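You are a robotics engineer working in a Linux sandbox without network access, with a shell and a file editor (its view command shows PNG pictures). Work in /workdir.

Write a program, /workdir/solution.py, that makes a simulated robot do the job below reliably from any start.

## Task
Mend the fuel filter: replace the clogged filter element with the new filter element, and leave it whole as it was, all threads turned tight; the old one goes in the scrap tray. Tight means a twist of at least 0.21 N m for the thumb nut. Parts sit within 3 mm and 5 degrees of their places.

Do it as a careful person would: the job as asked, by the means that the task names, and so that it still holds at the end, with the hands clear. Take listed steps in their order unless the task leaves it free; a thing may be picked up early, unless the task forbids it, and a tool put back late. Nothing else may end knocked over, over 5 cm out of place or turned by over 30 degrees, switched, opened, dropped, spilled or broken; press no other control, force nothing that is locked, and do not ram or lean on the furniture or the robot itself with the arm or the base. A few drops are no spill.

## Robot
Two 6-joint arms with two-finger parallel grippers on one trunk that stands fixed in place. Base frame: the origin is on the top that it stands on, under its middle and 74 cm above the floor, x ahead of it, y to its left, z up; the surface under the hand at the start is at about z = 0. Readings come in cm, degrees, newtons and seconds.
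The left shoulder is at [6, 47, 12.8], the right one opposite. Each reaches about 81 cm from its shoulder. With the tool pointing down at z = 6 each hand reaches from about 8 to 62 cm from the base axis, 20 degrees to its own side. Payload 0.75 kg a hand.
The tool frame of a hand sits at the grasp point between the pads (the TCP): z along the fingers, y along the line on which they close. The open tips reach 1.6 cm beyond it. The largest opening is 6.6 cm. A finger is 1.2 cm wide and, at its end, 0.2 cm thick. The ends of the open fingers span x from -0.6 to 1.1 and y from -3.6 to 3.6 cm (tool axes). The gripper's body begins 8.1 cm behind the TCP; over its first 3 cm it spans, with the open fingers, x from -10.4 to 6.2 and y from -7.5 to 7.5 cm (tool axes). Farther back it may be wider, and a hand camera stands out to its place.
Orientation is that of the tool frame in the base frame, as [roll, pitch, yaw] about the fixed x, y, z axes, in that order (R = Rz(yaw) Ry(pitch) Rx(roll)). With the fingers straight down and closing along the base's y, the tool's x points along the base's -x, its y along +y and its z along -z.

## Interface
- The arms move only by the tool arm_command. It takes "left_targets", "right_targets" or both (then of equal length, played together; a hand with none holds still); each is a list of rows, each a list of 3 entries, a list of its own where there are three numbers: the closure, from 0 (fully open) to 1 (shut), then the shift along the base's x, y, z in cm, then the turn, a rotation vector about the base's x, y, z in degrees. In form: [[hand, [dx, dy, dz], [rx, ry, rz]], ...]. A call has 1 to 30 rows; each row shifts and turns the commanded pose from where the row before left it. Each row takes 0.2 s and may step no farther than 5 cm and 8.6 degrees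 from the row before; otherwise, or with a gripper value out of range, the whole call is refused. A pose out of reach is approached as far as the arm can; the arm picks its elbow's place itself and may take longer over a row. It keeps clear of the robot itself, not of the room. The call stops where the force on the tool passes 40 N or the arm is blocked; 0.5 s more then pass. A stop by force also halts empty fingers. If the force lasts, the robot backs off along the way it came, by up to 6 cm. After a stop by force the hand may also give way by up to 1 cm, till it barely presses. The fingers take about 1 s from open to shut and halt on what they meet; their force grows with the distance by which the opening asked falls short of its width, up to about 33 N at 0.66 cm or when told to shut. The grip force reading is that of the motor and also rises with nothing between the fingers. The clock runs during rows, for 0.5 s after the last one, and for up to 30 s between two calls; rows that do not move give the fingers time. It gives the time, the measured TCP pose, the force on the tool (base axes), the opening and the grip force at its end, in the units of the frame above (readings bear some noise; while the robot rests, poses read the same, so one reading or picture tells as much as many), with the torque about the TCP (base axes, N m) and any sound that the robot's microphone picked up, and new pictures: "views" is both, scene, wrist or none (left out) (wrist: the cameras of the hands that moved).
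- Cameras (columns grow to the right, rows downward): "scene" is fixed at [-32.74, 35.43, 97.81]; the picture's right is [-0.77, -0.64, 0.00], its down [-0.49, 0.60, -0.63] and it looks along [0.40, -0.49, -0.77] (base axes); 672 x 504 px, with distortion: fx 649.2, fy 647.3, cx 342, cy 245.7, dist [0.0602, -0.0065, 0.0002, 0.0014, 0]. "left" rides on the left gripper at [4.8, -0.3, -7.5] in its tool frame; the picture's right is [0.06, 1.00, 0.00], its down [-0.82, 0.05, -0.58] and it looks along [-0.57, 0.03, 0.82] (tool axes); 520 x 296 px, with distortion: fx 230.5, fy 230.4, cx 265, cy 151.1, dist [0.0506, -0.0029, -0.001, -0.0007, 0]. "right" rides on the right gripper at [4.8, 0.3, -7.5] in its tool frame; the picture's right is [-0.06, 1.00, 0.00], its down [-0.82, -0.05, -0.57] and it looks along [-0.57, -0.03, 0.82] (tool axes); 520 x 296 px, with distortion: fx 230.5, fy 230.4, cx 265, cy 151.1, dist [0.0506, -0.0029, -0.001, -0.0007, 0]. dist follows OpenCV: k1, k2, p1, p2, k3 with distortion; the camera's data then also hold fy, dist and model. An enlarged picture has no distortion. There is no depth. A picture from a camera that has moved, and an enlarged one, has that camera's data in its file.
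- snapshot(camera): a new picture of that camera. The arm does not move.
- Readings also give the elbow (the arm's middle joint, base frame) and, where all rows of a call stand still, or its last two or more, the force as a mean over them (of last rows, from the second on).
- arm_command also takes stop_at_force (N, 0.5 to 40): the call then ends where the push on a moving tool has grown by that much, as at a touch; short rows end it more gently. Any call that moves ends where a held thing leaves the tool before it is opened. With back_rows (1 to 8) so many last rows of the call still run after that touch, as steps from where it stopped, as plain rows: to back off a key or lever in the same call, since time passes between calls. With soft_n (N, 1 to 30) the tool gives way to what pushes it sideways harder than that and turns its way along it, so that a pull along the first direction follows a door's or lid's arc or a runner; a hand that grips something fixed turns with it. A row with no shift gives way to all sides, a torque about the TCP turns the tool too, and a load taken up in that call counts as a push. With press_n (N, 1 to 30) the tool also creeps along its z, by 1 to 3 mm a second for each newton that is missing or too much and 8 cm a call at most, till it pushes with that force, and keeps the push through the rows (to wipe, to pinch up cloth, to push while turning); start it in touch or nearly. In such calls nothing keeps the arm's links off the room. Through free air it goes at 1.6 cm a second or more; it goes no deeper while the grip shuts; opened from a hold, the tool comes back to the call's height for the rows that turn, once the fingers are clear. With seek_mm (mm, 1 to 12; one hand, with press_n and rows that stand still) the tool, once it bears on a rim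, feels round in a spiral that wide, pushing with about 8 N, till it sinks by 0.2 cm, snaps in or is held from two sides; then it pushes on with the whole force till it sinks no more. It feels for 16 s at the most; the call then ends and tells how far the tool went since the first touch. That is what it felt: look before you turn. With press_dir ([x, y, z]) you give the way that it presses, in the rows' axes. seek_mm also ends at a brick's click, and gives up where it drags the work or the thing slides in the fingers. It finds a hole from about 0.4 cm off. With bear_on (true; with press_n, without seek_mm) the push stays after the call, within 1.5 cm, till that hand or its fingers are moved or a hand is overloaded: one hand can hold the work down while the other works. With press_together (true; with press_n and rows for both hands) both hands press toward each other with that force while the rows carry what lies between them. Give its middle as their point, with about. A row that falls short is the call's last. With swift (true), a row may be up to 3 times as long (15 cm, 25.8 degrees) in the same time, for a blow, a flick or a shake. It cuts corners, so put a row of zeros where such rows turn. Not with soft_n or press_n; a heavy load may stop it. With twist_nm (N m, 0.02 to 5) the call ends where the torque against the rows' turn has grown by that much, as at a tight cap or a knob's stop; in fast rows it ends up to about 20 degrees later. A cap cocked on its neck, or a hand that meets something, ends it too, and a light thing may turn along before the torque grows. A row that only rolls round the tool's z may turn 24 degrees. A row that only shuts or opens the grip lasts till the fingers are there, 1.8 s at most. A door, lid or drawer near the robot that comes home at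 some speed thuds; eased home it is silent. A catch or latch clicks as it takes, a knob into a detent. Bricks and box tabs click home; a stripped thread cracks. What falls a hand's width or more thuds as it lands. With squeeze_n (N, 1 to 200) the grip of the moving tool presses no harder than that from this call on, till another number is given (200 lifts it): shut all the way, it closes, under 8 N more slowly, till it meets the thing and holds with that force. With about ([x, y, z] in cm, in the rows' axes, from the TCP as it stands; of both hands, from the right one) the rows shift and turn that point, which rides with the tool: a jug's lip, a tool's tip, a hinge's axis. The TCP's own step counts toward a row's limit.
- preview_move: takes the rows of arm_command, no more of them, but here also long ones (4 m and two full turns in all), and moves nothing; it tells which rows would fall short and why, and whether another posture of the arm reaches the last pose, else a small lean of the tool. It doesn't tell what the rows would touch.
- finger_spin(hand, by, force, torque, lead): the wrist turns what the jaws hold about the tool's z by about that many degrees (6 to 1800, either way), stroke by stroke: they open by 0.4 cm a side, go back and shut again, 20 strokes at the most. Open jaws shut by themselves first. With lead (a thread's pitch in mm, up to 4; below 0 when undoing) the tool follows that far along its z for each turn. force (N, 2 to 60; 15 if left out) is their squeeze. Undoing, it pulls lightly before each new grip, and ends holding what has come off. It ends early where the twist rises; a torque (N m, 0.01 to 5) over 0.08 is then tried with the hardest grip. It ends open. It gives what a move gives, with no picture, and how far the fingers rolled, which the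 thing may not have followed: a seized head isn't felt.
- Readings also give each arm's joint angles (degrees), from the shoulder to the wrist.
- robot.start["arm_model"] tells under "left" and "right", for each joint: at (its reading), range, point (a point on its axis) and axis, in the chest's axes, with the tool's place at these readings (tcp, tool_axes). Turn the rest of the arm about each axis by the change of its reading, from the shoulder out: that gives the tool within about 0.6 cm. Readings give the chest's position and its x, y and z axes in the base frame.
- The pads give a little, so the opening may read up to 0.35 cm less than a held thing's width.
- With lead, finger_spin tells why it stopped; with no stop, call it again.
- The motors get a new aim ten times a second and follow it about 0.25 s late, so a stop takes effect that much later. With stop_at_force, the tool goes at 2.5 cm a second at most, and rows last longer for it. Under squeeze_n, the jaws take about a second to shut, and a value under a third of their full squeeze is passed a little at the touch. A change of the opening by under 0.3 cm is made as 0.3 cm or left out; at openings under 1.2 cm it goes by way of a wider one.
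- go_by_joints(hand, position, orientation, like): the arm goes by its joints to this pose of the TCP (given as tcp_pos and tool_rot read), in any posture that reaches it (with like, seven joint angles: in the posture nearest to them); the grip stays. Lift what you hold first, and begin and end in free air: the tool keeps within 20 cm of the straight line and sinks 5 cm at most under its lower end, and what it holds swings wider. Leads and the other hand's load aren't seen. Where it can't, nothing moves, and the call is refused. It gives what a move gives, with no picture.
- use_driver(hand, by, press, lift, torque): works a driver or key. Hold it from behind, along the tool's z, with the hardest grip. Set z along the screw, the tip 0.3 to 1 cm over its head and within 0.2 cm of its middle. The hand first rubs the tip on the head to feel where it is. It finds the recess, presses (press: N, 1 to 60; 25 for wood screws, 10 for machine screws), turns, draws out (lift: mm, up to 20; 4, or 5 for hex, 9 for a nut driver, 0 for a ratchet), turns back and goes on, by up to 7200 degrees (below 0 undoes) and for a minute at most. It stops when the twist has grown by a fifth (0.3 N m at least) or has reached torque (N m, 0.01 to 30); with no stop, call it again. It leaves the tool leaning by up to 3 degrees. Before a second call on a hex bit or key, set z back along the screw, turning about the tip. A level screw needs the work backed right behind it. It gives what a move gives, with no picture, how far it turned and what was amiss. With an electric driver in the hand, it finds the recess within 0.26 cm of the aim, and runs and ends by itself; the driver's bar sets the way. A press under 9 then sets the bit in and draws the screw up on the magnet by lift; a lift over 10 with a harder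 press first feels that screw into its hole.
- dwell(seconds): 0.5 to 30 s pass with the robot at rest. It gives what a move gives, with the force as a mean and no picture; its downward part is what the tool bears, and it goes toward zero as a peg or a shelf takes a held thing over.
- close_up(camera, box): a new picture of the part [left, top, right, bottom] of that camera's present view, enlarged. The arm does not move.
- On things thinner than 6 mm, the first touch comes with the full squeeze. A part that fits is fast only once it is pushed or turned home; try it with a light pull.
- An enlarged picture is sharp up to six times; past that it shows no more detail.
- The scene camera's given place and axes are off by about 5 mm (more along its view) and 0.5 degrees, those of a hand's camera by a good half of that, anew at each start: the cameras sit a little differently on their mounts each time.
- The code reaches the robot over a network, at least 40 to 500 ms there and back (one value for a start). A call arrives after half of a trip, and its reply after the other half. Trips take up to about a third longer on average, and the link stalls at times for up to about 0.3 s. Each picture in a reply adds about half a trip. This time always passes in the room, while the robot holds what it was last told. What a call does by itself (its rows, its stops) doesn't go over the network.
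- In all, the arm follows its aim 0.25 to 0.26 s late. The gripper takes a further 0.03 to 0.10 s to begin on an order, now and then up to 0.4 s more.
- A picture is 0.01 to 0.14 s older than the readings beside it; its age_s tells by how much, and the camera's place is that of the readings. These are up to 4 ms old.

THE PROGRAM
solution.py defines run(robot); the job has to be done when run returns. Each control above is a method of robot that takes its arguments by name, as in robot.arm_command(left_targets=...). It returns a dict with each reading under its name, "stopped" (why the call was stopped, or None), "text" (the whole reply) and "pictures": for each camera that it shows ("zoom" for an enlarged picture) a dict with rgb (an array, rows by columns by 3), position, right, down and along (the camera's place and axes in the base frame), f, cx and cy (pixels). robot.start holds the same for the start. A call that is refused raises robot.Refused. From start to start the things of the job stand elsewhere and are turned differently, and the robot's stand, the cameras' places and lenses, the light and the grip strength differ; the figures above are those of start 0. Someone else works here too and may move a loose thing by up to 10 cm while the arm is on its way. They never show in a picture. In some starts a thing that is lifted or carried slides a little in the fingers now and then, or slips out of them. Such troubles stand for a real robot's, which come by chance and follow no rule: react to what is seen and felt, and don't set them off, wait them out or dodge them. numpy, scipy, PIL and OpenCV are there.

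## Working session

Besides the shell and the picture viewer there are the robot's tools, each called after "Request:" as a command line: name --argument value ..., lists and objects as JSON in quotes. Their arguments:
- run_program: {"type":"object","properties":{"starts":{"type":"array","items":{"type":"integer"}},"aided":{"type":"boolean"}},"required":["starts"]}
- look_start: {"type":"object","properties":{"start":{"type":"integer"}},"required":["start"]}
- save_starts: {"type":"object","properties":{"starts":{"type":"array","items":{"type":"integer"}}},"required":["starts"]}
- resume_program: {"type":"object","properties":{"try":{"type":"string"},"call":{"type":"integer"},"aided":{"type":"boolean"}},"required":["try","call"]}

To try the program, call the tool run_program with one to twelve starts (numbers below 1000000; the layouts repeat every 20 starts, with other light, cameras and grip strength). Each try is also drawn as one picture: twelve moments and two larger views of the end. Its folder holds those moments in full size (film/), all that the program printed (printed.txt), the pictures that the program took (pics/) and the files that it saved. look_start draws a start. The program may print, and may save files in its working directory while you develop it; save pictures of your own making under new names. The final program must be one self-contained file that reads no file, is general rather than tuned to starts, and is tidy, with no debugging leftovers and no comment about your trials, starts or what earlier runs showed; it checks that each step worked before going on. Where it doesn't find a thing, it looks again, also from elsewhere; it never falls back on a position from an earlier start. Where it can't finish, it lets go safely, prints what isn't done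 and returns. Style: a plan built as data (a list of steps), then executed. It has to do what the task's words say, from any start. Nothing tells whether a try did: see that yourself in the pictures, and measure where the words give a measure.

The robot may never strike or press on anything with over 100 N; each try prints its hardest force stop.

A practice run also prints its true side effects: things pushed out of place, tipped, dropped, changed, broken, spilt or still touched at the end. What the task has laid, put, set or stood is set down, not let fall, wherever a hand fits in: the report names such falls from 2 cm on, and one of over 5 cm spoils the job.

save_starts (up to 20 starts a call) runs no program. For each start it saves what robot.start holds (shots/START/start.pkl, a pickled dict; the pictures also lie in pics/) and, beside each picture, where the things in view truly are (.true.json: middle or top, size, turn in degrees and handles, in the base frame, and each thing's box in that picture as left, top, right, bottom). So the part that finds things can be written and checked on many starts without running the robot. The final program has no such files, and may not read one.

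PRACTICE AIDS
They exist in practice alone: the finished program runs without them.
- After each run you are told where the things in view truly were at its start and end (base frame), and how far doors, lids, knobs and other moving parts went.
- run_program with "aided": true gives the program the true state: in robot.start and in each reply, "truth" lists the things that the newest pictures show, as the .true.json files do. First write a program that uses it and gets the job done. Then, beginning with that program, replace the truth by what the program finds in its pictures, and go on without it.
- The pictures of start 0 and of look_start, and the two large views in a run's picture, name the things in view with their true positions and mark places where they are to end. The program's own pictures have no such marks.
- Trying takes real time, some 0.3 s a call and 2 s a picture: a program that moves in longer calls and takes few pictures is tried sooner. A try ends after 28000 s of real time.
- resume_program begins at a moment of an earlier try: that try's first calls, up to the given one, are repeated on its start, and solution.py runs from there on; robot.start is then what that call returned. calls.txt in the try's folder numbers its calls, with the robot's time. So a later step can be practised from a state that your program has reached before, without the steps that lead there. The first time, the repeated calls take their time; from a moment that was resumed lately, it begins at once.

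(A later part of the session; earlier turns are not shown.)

```bash
cd /workdir && cat src/70_job.py && cat dev/at.sh dev/mk.sh
```

```text
# ---------------------------------------------------------------- the job

TURNED = [turn(z=yaw) for yaw in range(0, 180, 15)]
MOST_MOVES = 6


class Job:
    """The steps of the job. Each may be run again after a Trouble, and goes on from how things stand."""

    def __init__(self, robot):
        link = Link(robot)
        self.scene = Camera(link)
        self.bench = Bench(self.scene.lens["along"])
        self.hands = [Hand(link, side, self.bench) for side in ("left", "right")]
        self.main, self.thread = None, None

    def make_way(self, hand=None):
        """Park all hands but this one."""
        for other in self.hands:
            if other is not hand:
                other.park()

    def use(self, hand):
        """Get a hand ready for fine work."""
        self.make_way(hand)
        if hand.filter is None:
            hand.calibrate()
        return hand

    def nearest(self, point):
        """The hand that holds something; else a measured one that is near enough; else the nearer one."""
        def rank(hand):
            distance = norm(point[:2] - hand.arm.shoulder[:2])
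            return hand.part is None, hand.filter is None or distance > 63, distance

        return min(self.hands, key=rank)

    # ---- finding

    def round_filter(self):
        """Pictures of the table on all sides of the filter."""
        for back, roll in ((6, 90), (6, -90), (24, 0)):
            self.use(self.main).watch(self.bench.filter[:3, 3], back, 27, roll)
            yield self.main.look()

    def from_above(self, place):
        """A picture of the table round a place, if a hand can take one."""
        hand = self.use(self.nearest(place[:3, 3]))
        if hand.vantage((*place[:2, 3], 0), 10, 22) is not None:
            hand.watch((*place[:2, 3], 0), 10, 22)
            yield hand.look()

    def outlooks(self, near=None):
        """Pictures of the table from ever more places."""
        if near is not None:
            yield from self.from_above(near)
        self.make_way()
        yield self.scene.look()
        if self.main:
            yield from self.round_filter()
        for (radius, angle), hand in product(((28, 85), (40, 50), (28, 0)), self.hands):
            yaw = -angle * np.sign(hand.arm.shoulder[1])
            for roll in (110, 0, -110):
                self.make_way(hand)
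                hand.travel(hand_pose(hand.arm.shoulder * (1, 1, 0) + radius * heading(yaw) + 31 * UP, yaw + roll))
                yield hand.look()
            yield self.scene.look()

    def find_filter(self):
        for view in self.outlooks():
            found = matches(view, FILTER_PIECES, TURNED[::2])
            if found and found[0].score > 0.45:
                self.bench.filter = found[0].pose
                try:
                    self.main = self.use(self.nearest(self.bench.filter[:3, 3]))
                except Trouble as trouble:
                    print(f"Looking for the filter again: {trouble}")
                    continue
                self.thread = Thread(self.main, self.bench.parts["nut"])
                if view.pose is self.scene.stand:
                    self.scene.correct(*(apply(pose, (0, 0, 7)) for pose in (found[0].pose, self.bench.filter)))
                    view.pose = self.scene.stand
                    self.bench.table.add(view)
                return
        raise Trouble("the filter was not found")

    def map_table(self):
        for view in self.round_filter():
            self.bench.table.add(view)

    def sees_tray(self, view):
        found = [match for match in matches(view, TRAY_PIECES, TURNED) if match.score > 0.45]
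        if found:
            self.bench.tray = found[0].pose
        return bool(found)

    def find_tray(self):
        """Find the tray, and measure its pose from above."""
        bench = self.bench
        for view in self.outlooks(bench.tray):
            if self.sees_tray(view) and any(map(self.sees_tray, self.from_above(bench.tray))):
                if bench.tray_home is None:
                    bench.tray_home = bench.tray
                return
        raise Trouble("the scrap tray was not found")

    def clues(self, part):
        """The points at which a lost part may be. Faint ones, and those that may be on the board, come last."""
        bench, later = self.bench, []
        perch = apply(bench.filter, (0, 0, part.seat + part.shape.height / 2))
        if part.pose is not None and bench.on_filter(part.pose):
            yield perch
        for view in self.outlooks(part.pose):
            found = [Match(match.score - 0.04 * np.clip(-bench.table.room(match.pose[:3, 3]), 0, 5), match.pose)
                     for match in matches(view, part.pieces, part.rests(45), bench.pieces())]
            good = [match for match in distinct(found) if match.score > 0.4 and bench.behind(match.pose[:3, 3]) < BOARD]
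            yield from [part.middle(match.pose) for match in good[:2]]
            later += found
        yield perch
        yield from [part.middle(match.pose) for match in distinct(later)[:12]]

    def find(self, key):
        """Look for a part until a hand has seen it from close by."""
        part, tried = self.bench.parts[key], []
        part.state = LOST
        for near in self.clues(part):
            if all(norm(near - other) > 2.5 for other in tried) and self.nearest(near).vantage(near) is not None:
                tried.append(near)
                if self.use(self.nearest(near)).inspect(part, near):
                    if apart(part.pose, self.bench.tray) < 17:  # it may have fallen against the tray
                        self.find_tray()
                    return
        raise Trouble(f"the {part.name} was not found")

    # ---- moving parts

    def next_move(self, part, goals, suits):
        """The hand, grip and place of the first move on the easiest way that brings a part to one of the goals.

        The last move is made with a hand and a grip that suit. Before that, the part may be set down and taken anew.
        """
        holds = [(hand, grip) for hand in self.hands for grip in part.grips]

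        def efforts(place):
            poses = {hand: hand.alike(part, place) for hand in self.hands}
            stances = [hand.stance(part, poses[hand], grip.hold) for hand, grip in holds]
            return [stance.effort + (hand.filter is None) / 2 if stance else np.inf
                    for stance, (hand, _) in zip(stances, holds)]

        if part.state == IN_HAND:
            holds = [(hand, hand.grip) for hand in self.hands if hand.part is part] + holds
            table = [[0] + [np.inf] * (len(holds) - 1)]
        else:
            table = [efforts(part.pose if part.state == LOOSE else self.bench.filter @ shift(z=part.seat))]
        table += [np.where([suits(*hold) for hold in holds], efforts(goal), np.inf) for goal in goals]
        places = [None] + goals
        if np.min(np.add(table[0], table[1:])) > 14:
            postures = [pose for lean in (0, 90) for pose in part.postures(lean, 45)]
            stops = [spot @ posture for spot in self.bench.free_spots(5, 9) for posture in postures]
            table, places = table + [efforts(stop) for stop in stops], places + stops
        pairs = np.array(table)[:, None] + np.array(table)
        totals, nexts, _ = dijkstra(pairs.min(2) + 8, indices=range(1, len(goals) + 1), min_only=True,
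                                    return_predecessors=True)
        if np.isinf(totals[0]):
            raise Trouble(f"no hand can move the {part.name}")
        return *holds[pairs[0, nexts[0]].argmin()], places[nexts[0]]

    def fetch(self, key, goals, suits=lambda hand, grip: True):
        """Get a part into a hand so that it can be put at one of the goals(). Returns that hand and that goal."""
        part = self.bench.parts[key]
        for _ in range(MOST_MOVES):
            if part.state == LOST:
                self.find(key)
            if key == "nut":
                self.unscrew()
            places = goals()
            hand, grip, place = self.next_move(part, places, suits)
            measured = hand.filter is not None
            self.use(hand)
            if not measured:
                continue
            if part.state != IN_HAND:
                hand.take(part, grip)
            if any(place is goal for goal in places):
                return hand, place
            hand.set_down(place)
            hand.inspect(part, part.middle(part.pose))
        raise Trouble(f"the {part.name} could not be brought into the right grip")

    # ---- the steps

    def unscrew(self):
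        if self.bench.parts["nut"].state == ON_FILTER:
            self.use(self.main)
            self.thread.undo()

    def set_aside(self, key):
        part, main = self.bench.parts[key], self.main

        def handy_spot():
            for spot in self.bench.free_spots():
                if 20 < norm(spot[:2, 3] - main.arm.shoulder[:2]) < 50:
                    if main.stance(part, main.alike(part, spot, range(-45, 46, 15)), part.upright.hold):
                        return [spot]
            raise Trouble(f"there is no room for the {part.name}")

        if part.state == LOST:
            self.find(key)
        if part.state != LOOSE or self.bench.on_filter(part.pose) or self.bench.in_tray(part.middle(part.pose)):
            hand, spot = self.fetch(key, handy_spot)
            hand.set_down(spot)
            if part.state == LOST or not hand.measure(part, 1.0):
                part.state = LOST
                raise Trouble(f"the {part.name} is not where it was set down")

    def scrap(self, key):
        part = self.bench.parts[key]

        def tray_spots():
            spots = [self.bench.tray @ shift(x, 0, TRAY_FLOOR) for x in (0, 1.5, -1.5)]
            return spots + [spots[0] @ pose for pose in part.postures(90, 90)]

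        def scrapped():
            return part.state == LOOSE and self.bench.in_tray(part.middle(part.pose), 2.0)

        self.find_tray()
        try:
            hand, spot = self.fetch(key, tray_spots)
        except Trouble:
            if scrapped():
                return
            raise
        hand.set_down(spot)
        self.find_tray()
        if not hand.measure(part, 2.0):
            self.find(key)
        if not scrapped():
            raise Trouble(f"the {part.name} is not in the tray")

    def mount(self, key):
        part = self.bench.parts[key]
        hand, _ = self.fetch(key, lambda: [self.bench.filter @ shift(z=part.seat)],
                             lambda hand, grip: 0 <= grip.tilt <= 30)
        entry = STUD_TOP + 0.8 - part.seat
        hand.insert(hand.offer(hand.filter @ shift(z=part.seat), entry), entry, 0.55)
        hand.let_go(ON_FILTER)
        if not hand.seated(part):
            part.state = LOST
            raise Trouble(f"the {part.name} does not sit as it should")

    def start_nut(self):
        self.fetch("nut", lambda: [self.bench.filter @ shift(z=STUD_TOP)],
                   lambda hand, grip: hand is self.main and grip.tilt == 0)
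        self.thread.start()

    def tighten(self):
        nut = self.bench.parts["nut"]
        if nut.state != ON_FILTER:
            self.start_nut()
        if apart(self.main.arm.pose(), self.main.filter) > 1:
            self.main.approach(nut, nut.upright, rolls=[0])
        self.thread.do_up()
        self.main.arm.grip(OPEN_WIDTH)
        if not self.main.seated(nut):
            raise Trouble("the thumb nut is not down on the cover")

    def put_tray_back(self):
        """Draw the tray back to its place if a falling part has pushed it."""
        bench = self.bench
        for _ in range(3):
            self.find_tray()
            swung = wrap(4 * change(bench.tray, bench.tray_home)[5]) / 4
            if apart(bench.tray, bench.tray_home) < 3.2 and abs(swung) < 25:
                return
            self.find("old")
            goal = frame(bench.tray[:3, :3], bench.tray_home[:3, 3]) @ turn(z=swung)
            ways = [(hand, *way) for hand in self.hands for way in hand.tray_ways(goal)]
            if ways:
                hand, start, end = min(ways, key=lambda way: way[1].effort + way[2].effort)
                self.use(hand).slide(start.pose, end.pose)
        raise Trouble("the scrap tray is out of place")

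    def empty_hands(self):
        for key, part in self.bench.parts.items():
            if part.state == IN_HAND:
                self.set_aside(key)

    def withdraw(self):
        for hand in self.hands:
            if not hand.part:
                hand.arm.grip(OPEN_WIDTH)
                hand.park()


Step = namedtuple("Step", "title action parts", defaults=[()])

PLAN = [
    Step("find and measure the filter", Job.find_filter),
    Step("look for free room on the table", Job.map_table),
    Step("find the scrap tray", Job.find_tray),
    Step("find the new element", Job.find, ["new"]),
    Step("unscrew the thumb nut", Job.unscrew),
    Step("set the thumb nut aside", Job.set_aside, ["nut"]),
    Step("set the cover aside", Job.set_aside, ["cover"]),
    Step("put the clogged element in the scrap tray", Job.scrap, ["old"]),
    Step("put the new element in", Job.mount, ["new"]),
    Step("put the cover on", Job.mount, ["cover"]),
    Step("start the thumb nut on its thread", Job.start_nut),
    Step("turn the thumb nut tight", Job.tighten),
    Step("see that the scrap tray is in its place", Job.put_tray_back),
]
ENDING = [
    Step("set down what the hands hold", Job.empty_hands),
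    Step("take the hands away", Job.withdraw),
]
ATTEMPTS = 8


def carry_out(job, step):
    for _ in range(ATTEMPTS):
        try:
            step.action(job, *step.parts)
            return True
        except (Trouble, np.linalg.LinAlgError) as trouble:
            print(f"{step.title}: {trouble}")
    return False


def run(robot):
    job, left = Job(robot), list(PLAN)
    while left and carry_out(job, left[0]):
        left.pop(0)
    left += [step for step in ENDING if not carry_out(job, step)]
    if left:
        print("Not done:", "; ".join(step.title for step in left))
    else:
        print("Done: the filter is whole and tight with the new element, and the old one is in the scrap tray.")
#!/bin/bash
# at.sh "x,y:start ..."
cd /workdir
printf '%s\n' $1 | xargs -P2 -I{} bash -c 'a={}; echo "${a%:*} $(AT=${a%:*} timeout 200 python3 dev/mock.py ${a#*:} 2>&1 | sed -E "s/ [0-9]+ calls [0-9]+ pics,//" | cut -c1-330)"'
#!/bin/bash
# mk.sh "drops" "startsA" "startsB"
cd /workdir
for d in $1; do [ $d = - ] && d=; echo "== $d"; (timeout 280 python3 dev/mock.py $d $2 > /tmp/a.txt 2>&1 &  timeout 280 python3 dev/mock.py $d $3 > /tmp/b.txt 2>&1; wait); cat /tmp/a.txt /tmp/b.txt | sed -E 's/\[[^]:]*: the [a-z ]* slipped out of the fingers\] //; s/ [0-9]+ calls [0-9]+ pics,//; s/\[(set|put) the [^:]*: /[/g' | cut -c1-${4:-250}; done
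```

```bash
cd /workdir && cat src/10_head.py src/20_shapes.py src/30_vision.py
```

```text
"""Replace the element of a fuel filter: nut off, cover off, elements swapped, cover on, nut tight.

Lengths are in cm and angles in degrees. Poses are 4 x 4 matrices in the base frame.
"""
from collections import namedtuple
from itertools import product

import cv2
import numpy as np
from numpy.linalg import inv, norm
from scipy.ndimage import maximum_filter1d
from scipy.optimize import least_squares
from scipy.sparse.csgraph import dijkstra
from scipy.spatial.transform import Rotation


class Trouble(Exception):
    """A step did not work out, but may be tried again."""


# ---------------------------------------------------------------- geometry

UP = np.array([0.0, 0.0, 1.0])


def unit(v):
    return v / (norm(v, axis=-1, keepdims=True) + 1e-12)


def frame(rotation=None, place=(0, 0, 0)):
    pose = np.eye(4)
    pose[:3, 3] = place
    if rotation is not None:
        pose[:3, :3] = rotation
    return pose


def shift(x=0.0, y=0.0, z=0.0):
    return frame(place=(x, y, z))


def turn(x=0.0, y=0.0, z=0.0):
    return frame(cv2.Rodrigues(np.radians(np.array([x, y, z], float)))[0])


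def from_vector(v):
    """The pose with this shift and rotation vector."""
    return shift(*v[:3]) @ turn(*v[3:])


def to_vector(pose):
    return np.r_[pose[:3, 3], Rotation.from_matrix(pose[:3, :3]).as_rotvec(degrees=True)]


def change(a, b):
    """The shift and the turn, both in base axes, that lead from pose a to pose b."""
    return to_vector(frame(b[:3, :3] @ a[:3, :3].T, b[:3, 3] - a[:3, 3]))


def changed(pose, v):
    return frame(turn(*v[3:])[:3, :3] @ pose[:3, :3], pose[:3, 3] + v[:3])


def apply(pose, points):
    return np.asarray(points, float) @ pose[:3, :3].T + pose[:3, 3]


def axes_frame(axes, place):
    u, _, vt = np.linalg.svd(np.array(axes, float).T)
    return frame(u @ vt, place)


def bearing(v):
    return np.degrees(np.arctan2(v[1], v[0]))


def heading(angle):
    return np.array([np.cos(np.radians(angle)), np.sin(np.radians(angle)), 0.0])


def wrap(angle):
    return (angle + 180) % 360 - 180


def lean(pose):
    """The angle between the pose's z and the upright."""
    return np.degrees(np.arccos(np.clip(pose[2, 2], -1, 1)))


def swing(a, b):
    """The least rotation that takes direction a to direction b."""
    return frame(Rotation.align_vectors([b], [a])[0].as_matrix())


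def straight(corners, pace):
    """Poses along straight lines through the corners, the first left out, at most pace cm or 7 degrees apart."""
    poses = []
    for a, b in zip(corners, corners[1:]):
        step = change(a, b)
        count = int(max(norm(step[:3]) / pace, norm(step[3:]) / 7)) + 1
        poses += [changed(a, step * (k + 1) / count) for k in range(count)]
    return poses


def apart(a, b):
    """The level distance between two poses."""
    return norm(a[:2, 3] - b[:2, 3])


def yaw_of(pose):
    """The bearing square to the pose's y: for a hand, the way that its camera looks."""
    return bearing(pose[:2, 1]) - 90


def hand_pose(place, yaw, tilt=0.0):
    """Fingers down, the camera looking toward yaw, the tips raised that way by tilt."""
    return shift(*place) @ turn(z=yaw) @ turn(y=180 - tilt)


# ---------------------------------------------------------------- shapes

# What an edge looks like, going from inside a shape to outside it.
DARK, BRASS, BRIGHT, EITHER = range(4)
# An edge point is a row: place (3), tangent (3), outward direction (3), tone.


class Lathe:
    """A turned shape. Its profile runs from the top's middle outward and down.

    Each corner is (radius, height, tone of the outline from there on, tone of the ring there).
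    A face seen at a slant whose sine is under gloss mirrors the room, and so is outside the outline.
    """

    def __init__(self, *corners, gloss=0.0):
        self.corners, self.gloss = np.array([corner[:2] for corner in corners], float), gloss
        self.outlines = [corner[2] for corner in corners]
        self.rings = [corner[3] if len(corner) > 3 else None for corner in corners]
        self.sides = np.diff(self.corners, axis=0)
        self.normals = unit(np.c_[-self.sides[:, 1], self.sides[:, 0]])
        self.radius, self.height = self.corners.max(0)

    @staticmethod
    def spun(profile, angles):
        """(radial, axial) pairs as vectors at these angles round the axis."""
        profile = np.broadcast_to(profile, (len(angles), 2))
        return np.c_[profile[:, 0] * np.cos(angles), profile[:, 0] * np.sin(angles), profile[:, 1]]

    def edges(self, eye):
        rows = []
        for k in range(1, len(self.sides)):
            count = max(20, int(38 * np.sqrt(self.corners[k, 0])))
            angles = (np.arange(count) + 0.5) * 2 * np.pi / count
            points = self.spun(self.corners[k], angles)
            before, after = ((unit(eye - points) * self.spun(normal, angles)).sum(1) > self.gloss
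                             for normal in self.normals[k - 1:k + 1])
            if self.rings[k] is not None:
                tone, shown = self.rings[k], before | after
                outward = -unit(np.where(after[:, None], self.sides[k], self.sides[k - 1]))
            elif self.outlines[k] is not None and self.normals[k - 1] @ self.sides[k] < 0:
                tone, shown, outward = self.outlines[k], before != after, self.normals[k - 1] + self.normals[k]
            else:
                continue
            tangents = self.spun((1, 0), angles + np.pi / 2)
            rows.append(np.c_[points, tangents, self.spun(outward, angles), np.full(count, tone)][shown])
        for corner, side, normal, tone in zip(self.corners, self.sides, self.normals, self.outlines):
            if tone is None or normal[0] < 0.3 or norm(side) < 0.25:
                continue
            depth = self.gloss / 2 * norm(eye - (0, 0, corner[1])) - normal[1] * (eye[2] - corner[1])
            graze = (corner[0] + depth / normal[0]) / (norm(eye[:2]) + 1e-6)
            if abs(graze) < 0.97:
                count = max(1, int(norm(side) / 0.35))
                along = corner + np.outer((np.arange(count) + 0.5) / count, side)
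                for sign in (1, -1):
                    angles = np.full(count, np.arctan2(eye[1], eye[0]) + sign * np.arccos(graze))
                    rows.append(np.c_[self.spun(along, angles), self.spun(unit(side), angles),
                                      self.spun(normal, angles), np.full(count, tone)])
        return np.vstack(rows)

    def hides(self, eye, points):
        length = norm(eye - points, axis=1)
        (x, y, z), (dx, dy, dz) = points.T, unit(eye - points).T
        hidden = np.zeros(len(points), bool)
        for (r0, z0), (r1, z1) in zip(self.corners[:-1], self.corners[1:]):
            if z0 == z1:
                t = (z0 - z) / (dz + 1e-12)
                radius = np.hypot(x + t * dx, y + t * dy)
                hidden |= (t > 0.06) & (t < length) & (radius >= min(r0, r1)) & (radius <= max(r0, r1))
                continue
            slope = (r1 - r0) / (z1 - z0)
            radius = r0 + slope * (z - z0)
            a = dx * dx + dy * dy - (slope * dz) ** 2 + 1e-12
            b = x * dx + y * dy - radius * slope * dz
            square = b * b - a * (x * x + y * y - radius * radius)
            for sign in (1, -1):
                t = (-b + sign * np.sqrt(np.maximum(square, 0))) / a
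                within = (z + t * dz >= min(z0, z1)) & (z + t * dz <= max(z0, z1))
                hidden |= (square > 1e-6) & (t > 0.06) & (t < length) & within
        return hidden


class Flat:
    """A shape given by fixed edges, which hides nothing."""

    def __init__(self, edges):
        self.rows = np.vstack(edges)

    def edges(self, eye):
        return self.rows

    def hides(self, eye, points):
        return np.zeros(len(points), bool)


def straight_edge(a, b, outward, tone, count):
    a, b = np.array(a, float), np.array(b, float)
    points = a + np.outer(np.linspace(0.08, 0.9, count), b - a)
    return np.c_[points, np.tile(np.r_[unit(b - a), outward, tone], (count, 1))]


class Plate(Flat):
    """The filter's black foot with its four bright bolts."""

    HALF = np.array([6.53, 5.03])

    def __init__(self):
        angles = np.arange(12) * np.pi / 6
        outward, tangents = Lathe.spun((1, 0), angles), Lathe.spun((1, 0), angles + np.pi / 2)
        super().__init__([np.c_[(5.45 * a, 3.95 * b, 0.82) + 0.447 * outward, tangents, outward, np.full(12, BRIGHT)]
                          for a in (1, -1) for b in (1, -1)])

    def edges(self, eye):
        rows = [self.rows]
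        for outward in np.array([[1, 0], [0, 1], [-1, 0], [0, -1]]):
            middle, half = outward * self.HALF, outward[::-1] * self.HALF
            z = 0.0 if (eye[:2] - middle) @ outward > 0 else 0.62
            rows.append(straight_edge([*(middle - half), z], [*(middle + half), z], [*outward, 0], DARK, 20))
        return np.vstack(rows)


def finger_edges(width):
    """The outline of both fingertips in the tool frame, as the hand's camera sees it."""
    lines = [((0.6, 0.0, 1.577), (-0.205, 0.0, 1.568), (0, -1, 1)),
             ((-0.205, 0.0, 1.568), (-1.147, 0.265, -0.944), (-1, -1, 0)),
             ((0.808, 0.018, 1.576), (1.219, 0.916, -0.443), (1, 0, 1))]
    gap = np.array([0, width / 2, 0])
    return Flat([straight_edge((a + gap) * side, (b + gap) * side, outward * side, DARK, 14)
                 for a, b, outward in lines for side in np.array([[1, 1, 1], [1, -1, 1]])])


def element(pleats, caps):
    """pleats is the tone of their outline, and caps that of the end caps against them."""
    return Lathe((0.9, 0, None), (0.9, 8.2, None, BRIGHT), (2.62, 8.2, DARK), (2.7, 8.12, DARK), (2.7, 7.9, caps),
                 (2.6, 7.9, pleats), (2.6, 0.3, None), (2.7, 0.3, caps), (2.7, 0.08, DARK), (2.62, 0, DARK),
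                 (0.9, 0, None, DARK), (0.9, 8.2, None))


NUT = Lathe((0.425, 0, None), (0.425, 1.8, None, BRASS), (1.526, 1.8, BRASS), (1.606, 1.72, BRASS),
            (1.606, 0.66, BRASS), (1.526, 0.58, BRASS), (1.0, 0.58, BRASS), (1.0, 0, BRASS, EITHER),
            (0.425, 0, None, DARK), (0.425, 1.8, None))
COVER = Lathe((0.6, 3.6, None), (0.6, 5.72, None), (0.68, 5.8, None, EITHER), (1.5, 5.8, DARK), (1.6, 5.7, DARK),
              (1.6, 4.02, None), (3.55, 4.02, DARK), (3.7, 3.87, DARK), (3.7, 0, DARK), (3.38, 0, None, DARK),
              (3.38, 3.6, None), (0.6, 3.6, None), gloss=0.2)
NEW_ELEMENT, OLD_ELEMENT = element(BRASS, DARK), element(DARK, EITHER)
BOWL = Lathe((0, 13.9, None), (0.4, 13.9, None), (0.4, 12.2, None), (0.52, 12.2, None), (0.52, 1.8, None),
             (3.05, 1.8, None), (3.05, 7.45, None, BRIGHT), (3.25, 7.45, None), (3.25, 6.7, None),
             (3.83, 6.7, EITHER), (3.83, 1.1, None, DARK), (3.84, 0.65, None), (0, 0.65, None))
PLATE = Plate()

# One finger's bulk in the tool frame, y counted from its pad.
FINGER = np.array([(x * half, y, z) for half, thick, z in ((0.7, 0.25, 1.7), (1.4, 1.2, -1.0), (1.9, 3.2, -4.0))
                   for x in (1, -1) for y in (-0.05, thick)])
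# The bulk behind the fingers: the rail with the camera on its near side, the bracket on its far side, the wrist.
PALM = np.array([(x, y, z) for x in (-2.5, 0, 2.5, 6.5) for y in np.linspace(-7.5, 7.5, 7) for z in (-7, -11)] +
                [(x, y, z) for x in (-10.4, -7.8, -5.2) for y in (-3, 0, 3) for z in (-8.1, -11)] +
                [(x, y, z) for x in (-4, 4) for y in (-4, 0, 4) for z in (-11, -15, -19, -23)])
HAND = np.vstack([PALM] + [(FINGER + (0, 3.3, 0)) * (1, side, 1) for side in (1, -1)])


# ---------------------------------------------------------------- seeing

def given_pose(picture):
    return axes_frame([picture["right"], picture["down"], picture["along"]], picture["position"])


class View:
    """A picture, and the pose of the camera that took it."""

    def __init__(self, picture, pose):
        self.rgb, self.pose = picture["rgb"], pose
        self.size = np.array(self.rgb.shape[1::-1])
        self.focal = picture["f"]
        self.matrix = np.array([[picture["f"], 0, picture["cx"]],
                                [0, picture.get("fy", picture["f"]), picture["cy"]], [0, 0, 1]])
        self.distortion = np.array(picture.get("dist", np.zeros(5)), float)
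        self.colour = cv2.GaussianBlur(self.rgb.astype(np.float32), (0, 0), 0.8)
        self.tones = np.dstack([self.colour.mean(2), self.colour[..., 0] - self.colour[..., 2]])
        self.blind = np.zeros(self.rgb.shape[:2], np.uint8)

    @property
    def eye(self):
        return self.pose[:3, 3]

    def depth(self, points):
        return (np.asarray(points) - self.eye) @ self.pose[:3, 2]

    def pixels(self, points):
        local = (np.asarray(points) - self.eye) @ self.pose[:3, :3]
        x, y = (local[..., k] / np.maximum(local[..., 2], 0.5) for k in (0, 1))
        k1, k2, p1, p2, _ = self.distortion
        r2 = np.minimum(x * x + y * y, 4.0)
        gain = 1 + k1 * r2 + k2 * r2 * r2
        bent = np.stack([x * gain + 2 * p1 * x * y + p2 * (r2 + 2 * x * x),
                         y * gain + p1 * (r2 + 2 * y * y) + 2 * p2 * x * y], -1)
        return bent * self.matrix.diagonal()[:2] + self.matrix[:2, 2]

    def sample(self, image, pixels):
        pixels = np.asarray(pixels, np.float32)
        grid = pixels if pixels.ndim == 3 else pixels[None]
        values = cv2.remap(image, grid[..., 0], grid[..., 1], cv2.INTER_LINEAR, borderMode=cv2.BORDER_REPLICATE)
        return values if pixels.ndim == 3 else values[0]

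    def shows(self, pixels):
        inside = ((pixels > 3) & (pixels < self.size - 4)).all(-1)
        return inside & (self.sample(self.blind, pixels) == 0)

    def paint(self, image, points, value):
        """Fill the hull of these points in an image of the view."""
        hull = cv2.convexHull(np.clip(self.pixels(points), -1e4, 1e4).round().astype(np.int32))
        cv2.fillConvexPoly(image, hull, value)

    def blank(self, points):
        """Disregard what lies behind the hull of these points."""
        self.paint(self.blind, points, 255)


def outline(view, model, pose, others=()):
    """The edge points of a model (shapes, each at its height) that nothing hides from the camera."""
    eye = apply(inv(pose), view.eye)
    rows = np.vstack([shape.edges(eye - (0, 0, z)) + np.r_[0, 0, z, np.zeros(7)] for shape, z in model])
    for shape, place in [(shape, pose @ shift(z=z)) for shape, z in model] + list(others):
        rows = rows[~shape.hides(apply(inv(place), view.eye), apply(inv(place) @ pose, rows[:, :3]))]
    return rows


def in_picture(view, rows, pose):
    """The pixels of edge points and their outward normals in the picture."""
    pixels, ahead, outside = (view.pixels(apply(pose, rows[:, :3] + 0.01 * step))
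                              for step in (0, rows[:, 3:6], rows[:, 6:9]))
    normals = unit(ahead - pixels)[:, ::-1] * (-1, 1)
    return pixels, normals * np.sign(((outside - pixels) * normals).sum(1))[:, None]


def contrast(slopes, tones):
    """How much the changes in brightness and in yellowness speak for an edge of each tone."""
    light, yellow = slopes[..., 0], slopes[..., 1]
    return np.select([tones == DARK, tones == BRIGHT, tones == BRASS], [light, -light, -yellow], abs(light))


def nearest_edges(view, pixels, normals, tones, reach):
    """For each point, how far along its normal the best edge lies, and how clear that is (0 to 1)."""
    steps = np.arange(-reach - 2, reach + 2.01, 0.5)
    line = pixels[:, None] + steps[None, :, None] * normals[:, None]
    across = (normals[:, ::-1] * (-1, 1))[:, None]
    profile = sum(view.sample(view.tones, line + side * across) for side in (-1.5, 0, 1.5)) / 3
    rise, steps = contrast(profile[:, 4:] - profile[:, :-4], tones[:, None]), steps[3:-3]
    level = np.where(tones[:, None] == BRASS, 30, (profile[:, 5:-1, 0] + profile[:, 1:-5, 0]) / 6 + 8)
    before, middle, after = rise[:, :-2], rise[:, 1:-1], rise[:, 2:]
    clear = np.where((middle >= before) & (middle > after), np.clip(middle / level, 0, 1), 0)
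    best = np.arange(len(pixels)), np.argmax(clear * np.exp(-0.5 * (steps / reach) ** 2), 1)
    bend = np.minimum(before[best] - 2 * middle[best] + after[best], -1e-6)
    return steps[best[1]] + 0.25 * np.clip((before[best] - after[best]) / bend, -2, 2), clear[best]


def best_slide(view, rows, pose, span):
    """The slide across the picture, of up to span pixels, that lays an outline best on its edges."""
    stride = max(1.0, span / 22)
    pixels, normals = in_picture(view, rows[::2], pose)
    smooth = cv2.GaussianBlur(view.tones, (0, 0), max(1.0, stride))
    grid = np.arange(-span, span + 0.01, stride)
    slides = np.stack(np.meshgrid(grid, grid), -1).reshape(-1, 2)
    spots = pixels[None] + slides[:, None]
    slopes = view.sample(smooth, spots + stride * normals) - view.sample(smooth, spots - stride * normals)
    votes = np.clip(contrast(slopes, rows[None, ::2, 9]), -10, 25) * view.shows(spots)
    return slides[np.argmax(votes.sum(1) * (1 - 0.15 * (norm(slides, axis=1) / span) ** 2))]


Fit = namedtuple("Fit", "pose weight support count")


def fit(view, model, pose, freedom, pivot, search=0.0, reach=0.4, others=()):
    """Lay a model's outline on the picture's edges.

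    freedom is how far the pose may be off along and about the axes of pivot, a frame given in the pose's own.
    search and reach (cm) bound the first slide of the whole outline and each point's look for its edge.
    support is the share of the points in view that end on an edge.
    """
    start, nothing = pose @ pivot, Fit(pose, np.zeros((6, 6)), 0.0, 0)
    scale = view.focal / max(view.depth(start[:3, 3]), 4.0)
    rows = outline(view, model, pose, others)
    if len(rows) < 12:
        return nothing
    if search:
        pose = shift(*view.pose[:3, :2] @ best_slide(view, rows, pose, search * scale) / scale) @ pose
    prior = np.diag(1 / np.array(freedom, float) ** 2)
    nudges = [pivot @ from_vector(v) @ inv(pivot) for v in np.eye(6) * 1e-3]
    for span in np.geomspace(max(reach * scale, 2.5), 2.0, 6):
        rows = outline(view, model, pose, others)
        if len(rows) >= 12:
            rows = rows[view.shows(view.pixels(apply(pose, rows[:, :3])))]
        if len(rows) < 12:
            return nothing
        pixels, normals = in_picture(view, rows, pose)
        offsets, clear = nearest_edges(view, pixels, normals, rows[:, 9], span)
        jacobian = np.stack([((view.pixels(apply(pose @ nudge, rows[:, :3])) - pixels) * normals).sum(1) * 1e3
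                             for nudge in nudges], 1)
        step, spread = np.zeros(6), max(0.6, span / 4)
        for _ in range(5):
            misses = offsets - jacobian @ step
            weights = np.where(clear > 0.12, clear, 0) / (1 + (misses / spread) ** 2) / (2.5 * spread) ** 2
            weight = jacobian.T @ (weights[:, None] * jacobian)
            step = np.linalg.solve(weight + prior,
                                   jacobian.T @ (weights * offsets) - prior @ to_vector(inv(start) @ pose @ pivot))
        pose = pose @ pivot @ from_vector(step) @ inv(pivot)
    good = (clear > 0.15) & (abs(misses) < max(1.0, 0.055 * scale))
    return Fit(pose, weight, good.mean(), good.sum())
```

```bash
cd /workdir && cat src/35_finding.py src/40_arm.py src/45_eyes.py
```

```text
# ---------------------------------------------------------------- finding things on the table

PLAIN, BLACK, YELLOW, RED, UNSEEN = range(5)
TABLE_LOW, TABLE_HIGH = np.array([-18.0, -72.0]), np.array([66.0, 72.0])


def drum(radius, low, high):
    """Points that enclose a cylinder."""
    angles = np.arange(16) * np.pi / 8
    return np.vstack([Lathe.spun((radius, z), angles) for z in (low, high)])


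def block(x, y, low, high):
    return np.array([(a, b, z) for a in (-x, x) for b in (-y, y) for z in (low, high)])


def table_grid(low, high, cell, z=0.0):
    x, y = np.meshgrid(*(np.arange(a, b, cell) for a, b in zip(low, high)), indexing="ij")
    return np.dstack([x, y, np.full_like(x, z)])


def top_view(view, image, grid, unseen):
    """What an image of the view shows at each point of a grid."""
    pixels = view.pixels(grid)
    ahead = view.depth(grid) > 0.55 * norm(grid - view.eye, axis=-1)
    values = cv2.remap(image, *pixels.astype(np.float32).transpose(2, 0, 1), cv2.INTER_NEAREST)
    return np.where(view.shows(pixels) & ahead, values, unseen).astype(np.uint8)


def balanced(view):
    """The picture's colours as shares of the bare table's."""
    grid = table_grid((0, -45), (40, 45), 1.0)
    seen = top_view(view, np.ones_like(view.blind), grid, 0) > 0
    colours = view.sample(view.colour, view.pixels(grid))[seen] if seen.sum() > 200 else view.colour.reshape(-1, 3)
    light = colours.mean(1)
    return view.colour / np.median(colours[light > 0.6 * np.percentile(light, 90)], axis=0)


def colour_classes(view):
    red, green, blue = balanced(view).transpose(2, 0, 1)
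    return np.select([(red > 2 * green) & (red > 0.22), (red + green > 3.1 * blue + 0.08) & (red > 0.9 * green),
                      red + green + blue < 1.25], [RED, YELLOW, BLACK], PLAIN).astype(np.uint8)


def stencil(eye, pieces, pose, level, cell):
    """The colour classes of a thing and of a margin round it, as the eye sees them against a level."""
    outlines = []
    for points, colour in sorted(((apply(pose, points), colour) for points, colour in pieces),
                                 key=lambda piece: (piece[0].mean(0) - eye) @ pose[:3, 2] *
                                 np.sign((eye - pose[:3, 3]) @ pose[:3, 2])):
        cast = eye[:2] + (points[:, :2] - eye[:2]) * ((eye[2] - level) / (eye[2] - points[:, 2]))[:, None]
        outlines.append(((cast - pose[:2, 3]) / cell, colour))
    half = int(max(abs(points).max() for points, _ in outlines)) + 6
    image = np.full((2 * half + 1,) * 2, UNSEEN, np.uint8)
    for points, colour in outlines:
        cv2.fillConvexPoly(image, cv2.convexHull(((points[:, ::-1] + half) * 16).astype(np.int32)), colour, shift=4)
    distance = cv2.distanceTransform((image == UNSEEN).astype(np.uint8), cv2.DIST_L2, 3)
    return image, (distance > 1) & (distance < 4.5)


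Match = namedtuple("Match", "score pose")


def matches(view, pieces, postures, known=(), low=TABLE_LOW, high=TABLE_HIGH):
    """The places where a thing of these coloured pieces may be, best first, with a score up to 1.

    known are the pieces, in the base frame, of other things that must not be taken for it.
    """
    classes, colours, found = colour_classes(view), [colour for _, colour in pieces], []
    for points, colour in known:
        if colour in colours:
            view.paint(classes, points, UNSEEN)
    cell, reach = 0.3, 11
    for posture in postures:
        heights = np.vstack([apply(posture, points) for points, _ in pieces])[:, 2]
        if view.eye[2] < heights.max() + 6:
            continue
        level = heights.mean()
        tiles = table_grid(low + reach * cell, high + reach * cell, 2 * reach * cell)
        ground = top_view(view, classes, table_grid(low, high + 2 * reach * cell, cell, level), UNSEEN)
        coloured = cv2.dilate(np.uint8(np.isin(ground, colours)), np.ones((2 * reach + 1,) * 2))
        for index in np.argwhere(coloured[reach::2 * reach, reach::2 * reach][:len(tiles), :len(tiles[0])]):
            tile = shift(*tiles[tuple(index)]) @ posture
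            image, margin = stencil(view.eye, pieces, tile, level, cell)
            span = (len(image) // 2 + reach) * cell
            grid = table_grid(tile[:2, 3] - span, tile[:2, 3] + span + cell / 2, cell, level)
            seen = top_view(view, classes, grid, UNSEEN)
            tests = [(image == colour, seen == colour) for colour in set(colours)
                     if (image == colour).sum() > min(60, 0.2 * (image != UNSEEN).sum())]
            tests.append((margin, ~np.isin(seen, colours)))
            shares = [cv2.matchTemplate(np.float32(np.where(seen == UNSEEN, 0.4, right)),
                                        np.float32(where / where.sum()), cv2.TM_CCORR) for where, right in tests]
            scores = np.prod(np.maximum(shares, 0), axis=0) ** (2 / len(shares))
            best = np.unravel_index(scores.argmax(), scores.shape)
            found.append(Match(scores[best], shift(*(np.array(best) - reach) * cell) @ tile))
    return distinct(found)


def distinct(found):
    """The best matches that lie apart from each other."""
    kept = []
    for match in sorted(found, key=lambda match: -match.score):
        if match.score > 0.2 and all(norm(match.pose[:2, 3] - other.pose[:2, 3]) > 4 for other in kept):
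            kept.append(match)
    return kept


FILTER_PIECES = [(block(6.5, 5, 0, 0.6), BLACK), (drum(3.7, 0.6, 10.8), BLACK),
                 (drum(1.6, 10.8, 13.2), BLACK), (drum(1.6, 13.2, 14.4), YELLOW)]
NEW_PIECES = [(drum(2.7, 0, 0.3), BLACK), (drum(2.65, 0.3, 7.9), YELLOW), (drum(2.7, 7.9, 8.2), BLACK)]
OLD_PIECES = [(drum(2.7, 0, 8.2), BLACK)]
COVER_PIECES = [(drum(3.7, 0, 4), BLACK), (drum(1.6, 4, 5.8), BLACK)]
NUT_PIECES = [(drum(1.6, 0.5, 1.8), YELLOW)]
TRAY_PIECES = [(block(7.5, 6.5, 0, 3.5), RED)]


class Table:
    """Where the pictures have shown bare table."""

    CELL = 0.5

    def __init__(self):
        self.grid = table_grid(TABLE_LOW, TABLE_HIGH, self.CELL)
        self.bare = np.zeros(self.grid.shape[:2], np.uint8)
        self.rooms = np.zeros(self.bare.shape)

    def add(self, view):
        colour = balanced(view)
        light = colour.mean(2) + 0.01
        relief = cv2.morphologyEx(light, cv2.MORPH_GRADIENT, np.ones((3, 3)))
        even = (light > 0.5) & (np.ptp(colour, axis=2) < 0.13 * light) & (relief < 0.09 * light)
        seen = top_view(view, cv2.erode(np.uint8(even), np.ones((3, 3))), self.grid, 0)
        disc = cv2.getStructuringElement(cv2.MORPH_ELLIPSE, (11, 11))
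        self.note(self.bare | cv2.morphologyEx(seen, cv2.MORPH_OPEN, disc))

    def strike_out(self, place):
        self.note(self.bare & (norm(self.grid[..., :2] - place[:2, 3], axis=2) > 4))

    def note(self, bare):
        inside, outside = (cv2.distanceTransform(cells, cv2.DIST_L2, 5) for cells in (bare, 1 - bare))
        self.bare, self.rooms = bare, (inside - outside) * self.CELL

    def room(self, points):
        """How far each point is from the bare table's border; below 0 outside it."""
        index = ((np.asarray(points)[..., :2] - TABLE_LOW) / self.CELL).round().astype(int)
        index = np.clip(index, 0, np.array(self.bare.shape) - 1)
        return self.rooms[index[..., 0], index[..., 1]]


# ---------------------------------------------------------------- arms

JOINTS = [0, 1, 3, 4, 5, 6]
OPEN_WIDTH = 6.6
LEAST_BEND = 10.0  # the wrist is kept from lining up with the forearm
STILL = np.array([0.06, 0.12, 0.15, 0.12, 0.15, 0.2])


class Arm:
    """One arm, driven in true poses.

    Its joints read off by `offsets`, and friction keeps each `slack` behind its aim.
    Both are learnt while it works.
    """

    def __init__(self, link, side):
        self.link, self.side = link, side
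        start = link.reply
        model = start["arm_model"][side]
        chest = axes_frame(start["chest axes"], start["chest position"])
        self.zero = np.array(model["at"])[JOINTS]
        self.limits = np.array(model["range"])[JOINTS]
        self.limits[4, 0] = LEAST_BEND
        self.points = apply(chest, model["point"])[JOINTS]
        self.axes = unit(np.array(model["axis"])[JOINTS] @ chest[:3, :3].T)
        self.home = chest @ axes_frame(model["tool_axes"], model["tcp"])
        self.shoulder = self.points[1]
        self.wrist = apply(inv(self.home), self.points[4])
        self.span = norm(self.points[2] - self.shoulder) + norm(self.points[4] - self.points[2])
        self.roll_sign = np.sign(self.axes[5] @ self.home[:3, 2])
        self.offsets = np.zeros(6)
        self.slack = np.array([0.25, 0.7, 0.6, 0.2, 0.15, 0.3])
        self.way, self.bias = np.zeros(6), np.zeros(6)
        self.goal, self.moved = self.joints(), np.zeros(6, bool)
        self.mount = inv(self.reading()) @ given_pose(link.robot.start["pictures"][side])
        self.aim = self.holding(self.joints())
        self.closure, self.emptied = 0.0, False

    def value(self, name):
        return np.array(self.link.reply[f"{self.side}_{name}"])

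    def reading(self):
        rotation = Rotation.from_euler("xyz", self.value("tool_rot"), degrees=True)
        return frame(rotation.as_matrix(), self.value("tcp_pos"))

    def joints(self):
        """The joint readings, refined by the finer reading of the tool's place."""
        joints = self.value("joint angles")[JOINTS]
        pose, jacobian = self.chain(joints)
        weights = np.array([10, 10, 10, 1, 1, 1])
        rows = np.r_[jacobian * weights[:, None], np.eye(6)]
        errors = np.r_[change(pose, self.reading()) * weights, np.zeros(6)]
        return joints + np.linalg.lstsq(rows, errors, rcond=None)[0]

    def chain(self, joints):
        """The tool's pose and the arm's Jacobian at these joint angles."""
        pose, axes, points = np.eye(4), [], []
        for axis, point, angle in zip(self.axes, self.points, joints - self.zero):
            axes.append(pose[:3, :3] @ axis)
            points.append(apply(pose, point))
            rotation = cv2.Rodrigues(axis * np.radians(angle))[0]
            pose = pose @ frame(rotation, point - rotation @ point)
        pose = pose @ self.home
        levers = np.radians(np.cross(axes, pose[:3, 3] - np.array(points)))
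        return pose, np.c_[levers, axes].T

    def pose(self):
        return self.chain(self.joints() + self.offsets)[0]

    def holding(self, joints):
        """The command under which the arm, sagging at shoulder and elbow, rests at these readings."""
        reach = norm(apply(self.chain(joints)[0], self.wrist)[:2] - self.shoulder[:2])
        return self.chain(joints - np.array([0, 0.034 * reach - 0.55, 0.7, 0, 0, 0]))[0]

    def facing(self, place):
        return bearing(np.asarray(place)[:2] - self.shoulder[:2])

    def rolled(self):
        """The wrist's roll about the tool's z."""
        return self.joints()[5] * self.roll_sign

    def spare(self, pose):
        """How much farther than to this pose the arm could stretch."""
        return self.span - norm(apply(pose, self.wrist) - self.shoulder)

    def leeway(self, joints):
        """How far the joints are from their limits."""
        return min((joints - self.limits[:, 0]).min(), (self.limits[:, 1] - joints).min())

    def solve(self, pose, near=None):
        """The joint readings at a pose, elbow up, or just short of it at full stretch; None if out of reach."""
        wrist, short = apply(pose, self.wrist), max(0.0, 0.8 - self.spare(pose))
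        if short > 2:
            return None
        pose = shift(*short * unit(self.shoulder - wrist)) @ pose
        joints = near
        if near is None:
            waist = wrap(self.facing(wrist) - self.facing(self.points[4])) * self.axes[0, 2]
            joints = np.array([self.zero[0] + waist, 15, 70, 0, 80, 0])
            joints[5] = to_vector(inv(self.chain(joints)[0]) @ pose)[5] * self.roll_sign
        for _ in range(25):
            reached, jacobian = self.chain(joints + self.offsets)
            error = change(reached, pose)
            if norm(error) < 0.01:
                joints = wrap(joints) if near is None else joints
                return joints if self.leeway(joints) > 2 else None
            step = np.linalg.lstsq(jacobian, error, rcond=None)[0]
            joints = joints + step * min(1.0, 30 / abs(step).max())
        return None

    def play(self, aims, **options):
        """Command these poses, one a row. True if the arm went through all of them."""
        rows = []
        for aim in aims:
            step = change(self.aim, aim)
            count = int(max(norm(step[:3]) / 4.9, norm(step[3:]) / 8.4)) + 1
            rows += [[self.closure, (step[:3] / count).tolist(), (step[3:] / count).tolist()]] * count
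            self.aim = aim
        return self.send(rows, **options)

    def send(self, rows, **options):
        for first in range(0, len(rows), 30):
            targets = {f"{self.side}_targets": rows[first:first + 30]}
            stopped = self.link.call("arm_command", **targets, **options)["stopped"]
            self.emptied = "left the tool" in str(stopped)
            if stopped:
                self.aim = self.holding(self.joints())
                return False
        return True

    def follow(self, poses, **options):
        """Go through these poses, each joint's aim leading it by its slack. True if the arm went through."""
        aims, last = [], self.joints()
        self.goal, self.moved = last, np.zeros(6, bool)
        for pose in poses:
            self.goal = self.solve(pose, self.goal)
            if self.goal is None:
                raise Trouble(f"the {self.side} arm cannot reach {pose[:3, 3].round(1)}")
            moving = abs(self.goal - last) > STILL
            self.way = np.where(moving, np.sign(self.goal - last), self.way)
            last, self.moved = np.where(moving, self.goal, last), self.moved | moving
            aims.append(self.holding(self.goal + self.bias + self.way * self.slack))
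        return self.play(aims, **options)

    def learn(self):
        """After a short move through free air, correct slack and bias by where the joints came to rest."""
        error = np.clip(self.joints() - self.goal, -0.5, 0.5)
        self.slack = np.clip(self.slack - 0.3 * error * self.way * self.moved, 0.05, 1.5)
        self.bias = np.clip(self.bias - 0.3 * error, -0.8, 0.8)

    def relax(self):
        """Stop pushing."""
        self.way = np.zeros(6)
        self.play([self.holding(self.joints() + self.bias)])

    def trim(self):
        """In free air, rock the joints ever less, so that they come to rest on their aim."""
        centre = self.joints() + self.bias
        pose, jacobian = self.chain(centre)
        way = np.sign(np.linalg.solve(jacobian, np.r_[0, 0, 0, heading(self.facing(pose[:3, 3]) + 45)]))
        sizes = [1.0, 1.0, -1.0, -1.0, 0.8, 0.8, -0.65, -0.65, 0.5, 0.5, -0.4, -0.4, 0.2, 0.0]
        through = self.play([self.holding(centre + size * way * (1.6 * self.slack + 0.3)) for size in sizes])
        self.aim, self.way, self.bias = self.holding(self.joints()), np.zeros(6), np.zeros(6)
        return through

    def between(self, start, goal):
        """Poses on the way that the joints take from start to goal."""
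        first, last = self.solve(start, self.joints()), self.solve(goal)
        if first is None or last is None:
            raise Trouble(f"the {self.side} arm cannot reach {goal[:3, 3].round(1)}")
        count = int((abs(last - first) / (3, 3, 4, 6, 6, 7)).max()) + 2
        return [self.chain(joints + self.offsets)[0] for joints in np.linspace(first, last, count)]

    def swung(self, pose, ahead, up):
        """The pose, moved about this far ahead and up by waist and shoulder alone."""
        lever = pose[:3, 3] - self.shoulder
        rise = np.cross(heading(self.facing(apply(pose, self.wrist))), UP) * up / max(norm(lever[:2]), 15)
        sweep = -UP * np.sign(lever[1]) * ahead / max(abs(lever[1]), 15)
        rotation = turn(*np.degrees(sweep)) @ turn(*np.degrees(rise))
        return shift(*self.shoulder) @ rotation @ shift(*-self.shoulder) @ pose

    def grip(self, width):
        """Set the fingers to this opening; 0 shuts them. Returns the opening that they end at."""
        self.closure = float(np.clip(1 - width / OPEN_WIDTH, 0, 1))
        self.play([self.aim] * 2)
        return float(self.value("width"))

    def roll(self, angle, pace=23.0, rest=0, **options):
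        """Roll about the tool's own axis, then stand still for some rows. True if the arm went through."""
        count = int(abs(angle) / pace) + 1
        rows = [[self.closure, [0, 0, 0], (self.aim[:3, 2] * angle / count).tolist()]] * count
        self.aim = self.aim @ turn(z=angle)
        return self.send(rows + [[self.closure, [0, 0, 0], [0, 0, 0]]] * rest, **options)


# ---------------------------------------------------------------- cameras

class Link:
    """The robot, with its newest readings."""

    def __init__(self, robot):
        self.robot, self.reply = robot, dict(robot.start)

    def call(self, name, **arguments):
        try:
            reply = getattr(self.robot, name)(**arguments)
        except self.robot.Refused as refusal:
            raise Trouble(f"{name} was refused: {refusal}") from refusal
        self.reply.update(reply)
        return reply


class Camera:
    """The scene camera, or the one on an arm."""

    def __init__(self, link, arm=None):
        self.link, self.arm, self.name = link, arm, arm.side if arm else "scene"
        self.lens = link.robot.start["pictures"][self.name]
        self.stand = given_pose(self.lens)

    def pose(self):
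        return self.arm.pose() @ self.arm.mount if self.arm else self.stand

    def correct(self, seen, true):
        """Swing the fixed camera so that a point that it saw at seen is where it truly is."""
        eye = self.stand[:3, 3]
        self.stand = shift(*eye) @ swing(seen - eye, true - eye) @ shift(*-eye) @ self.stand

    def view(self, picture, fingers=False):
        view = View(picture, self.pose())
        if self.arm and not fingers:
            for side in (1, -1):
                view.blank(apply(self.arm.pose(), (FINGER + (0, self.arm.value("width") / 2, 0)) * (1, side, 1)))
        return view

    def look(self):
        return self.view(self.link.call("snapshot", camera=self.name)["pictures"][self.name])

    def look_at(self, points, fingers=False):
        """An enlarged picture that holds these points."""
        whole = View(self.lens, self.pose())
        pixels = np.clip(whole.pixels(points), 0, whole.size)
        half = whole.size / 2 * np.clip((np.ptp(pixels, axis=0) / whole.size).max(), 1 / 5, 1)
        middle = np.clip((pixels.min(0) + pixels.max(0)) / 2, half, whole.size - half)
        box = np.r_[middle - half, middle + half].round().astype(int).tolist()
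        return self.view(self.link.call("close_up", camera=self.name, box=box)["pictures"]["zoom"], fingers)


def around(pose, radius, low, high):
    """Points that enclose a cylinder about the pose's z."""
    return apply(pose, drum(radius, low, high))


Sighting = namedtuple("Sighting", "joints seen root")
PIVOT = shift(z=10)  # the point of the filter that its fits turn about


class Calibration:
    """An arm's joint offsets, its camera's mount and the filter's place, from what that camera saw."""

    def __init__(self, arm, filter_pose):
        self.arm, self.filter = arm, filter_pose
        self.first_mount, self.first_filter, self.state = arm.mount, filter_pose, np.zeros(15)
        self.of_filter, self.of_fingers = [], []
        self.usual = [arm.solve(hand_pose(arm.shoulder * (1, 1, 0) + r * heading(arm.facing((20, 0))) + (0, 0, 14),
                                          arm.facing((20, 0)))) for r in (35, 50)]

    def sighting(self, view, found, pivot, floor):
        """floor: the doubt, in cm and degrees, that is left however sharp the picture is."""
        doubt = inv(found.weight + 1e-3 * np.eye(6)) + np.diag(np.repeat(floor, 3) ** 2)
        return Sighting(self.arm.joints(), inv(view.pose) @ found.pose @ pivot,
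                        np.linalg.cholesky(inv(doubt)).T)

    def add_filter(self, view, found):
        self.of_filter.append(self.sighting(view, found, PIVOT, (0.02, 0.05)))
        self.solve()

    def add_fingers(self, view, found):
        self.of_fingers.append(self.sighting(view, found, shift(), (0.02, 0.05)))
        self.solve()

    def unpack(self, state):
        place = shift(*state[12:14]) @ self.first_filter @ turn(z=state[14])
        return state[:6], self.first_mount @ from_vector(state[6:12]), place

    def misfit(self, state):
        offsets, mount, place = self.unpack(state)
        chain = self.arm.chain
        parts = [state / np.r_[4, 1, 1, 4, 1, 5, [0.25] * 3, [0.35] * 3, 1.5, 1.5, 10]]
        parts += [change(chain(joints)[0], chain(joints + offsets)[0])[:3] / 0.6 for joints in self.usual]
        parts += [s.root @ to_vector(inv(mount @ s.seen)) for s in self.of_fingers]
        parts += [s.root @ to_vector(inv(chain(s.joints + offsets)[0] @ mount @ s.seen) @ place @ PIVOT)
                  for s in self.of_filter]
        return np.concatenate(parts)

    def solve(self):
        self.state = least_squares(self.misfit, self.state, loss="soft_l1", f_scale=3.0, max_nfev=20).x
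        self.arm.offsets, self.arm.mount, self.filter = self.unpack(self.state)
```

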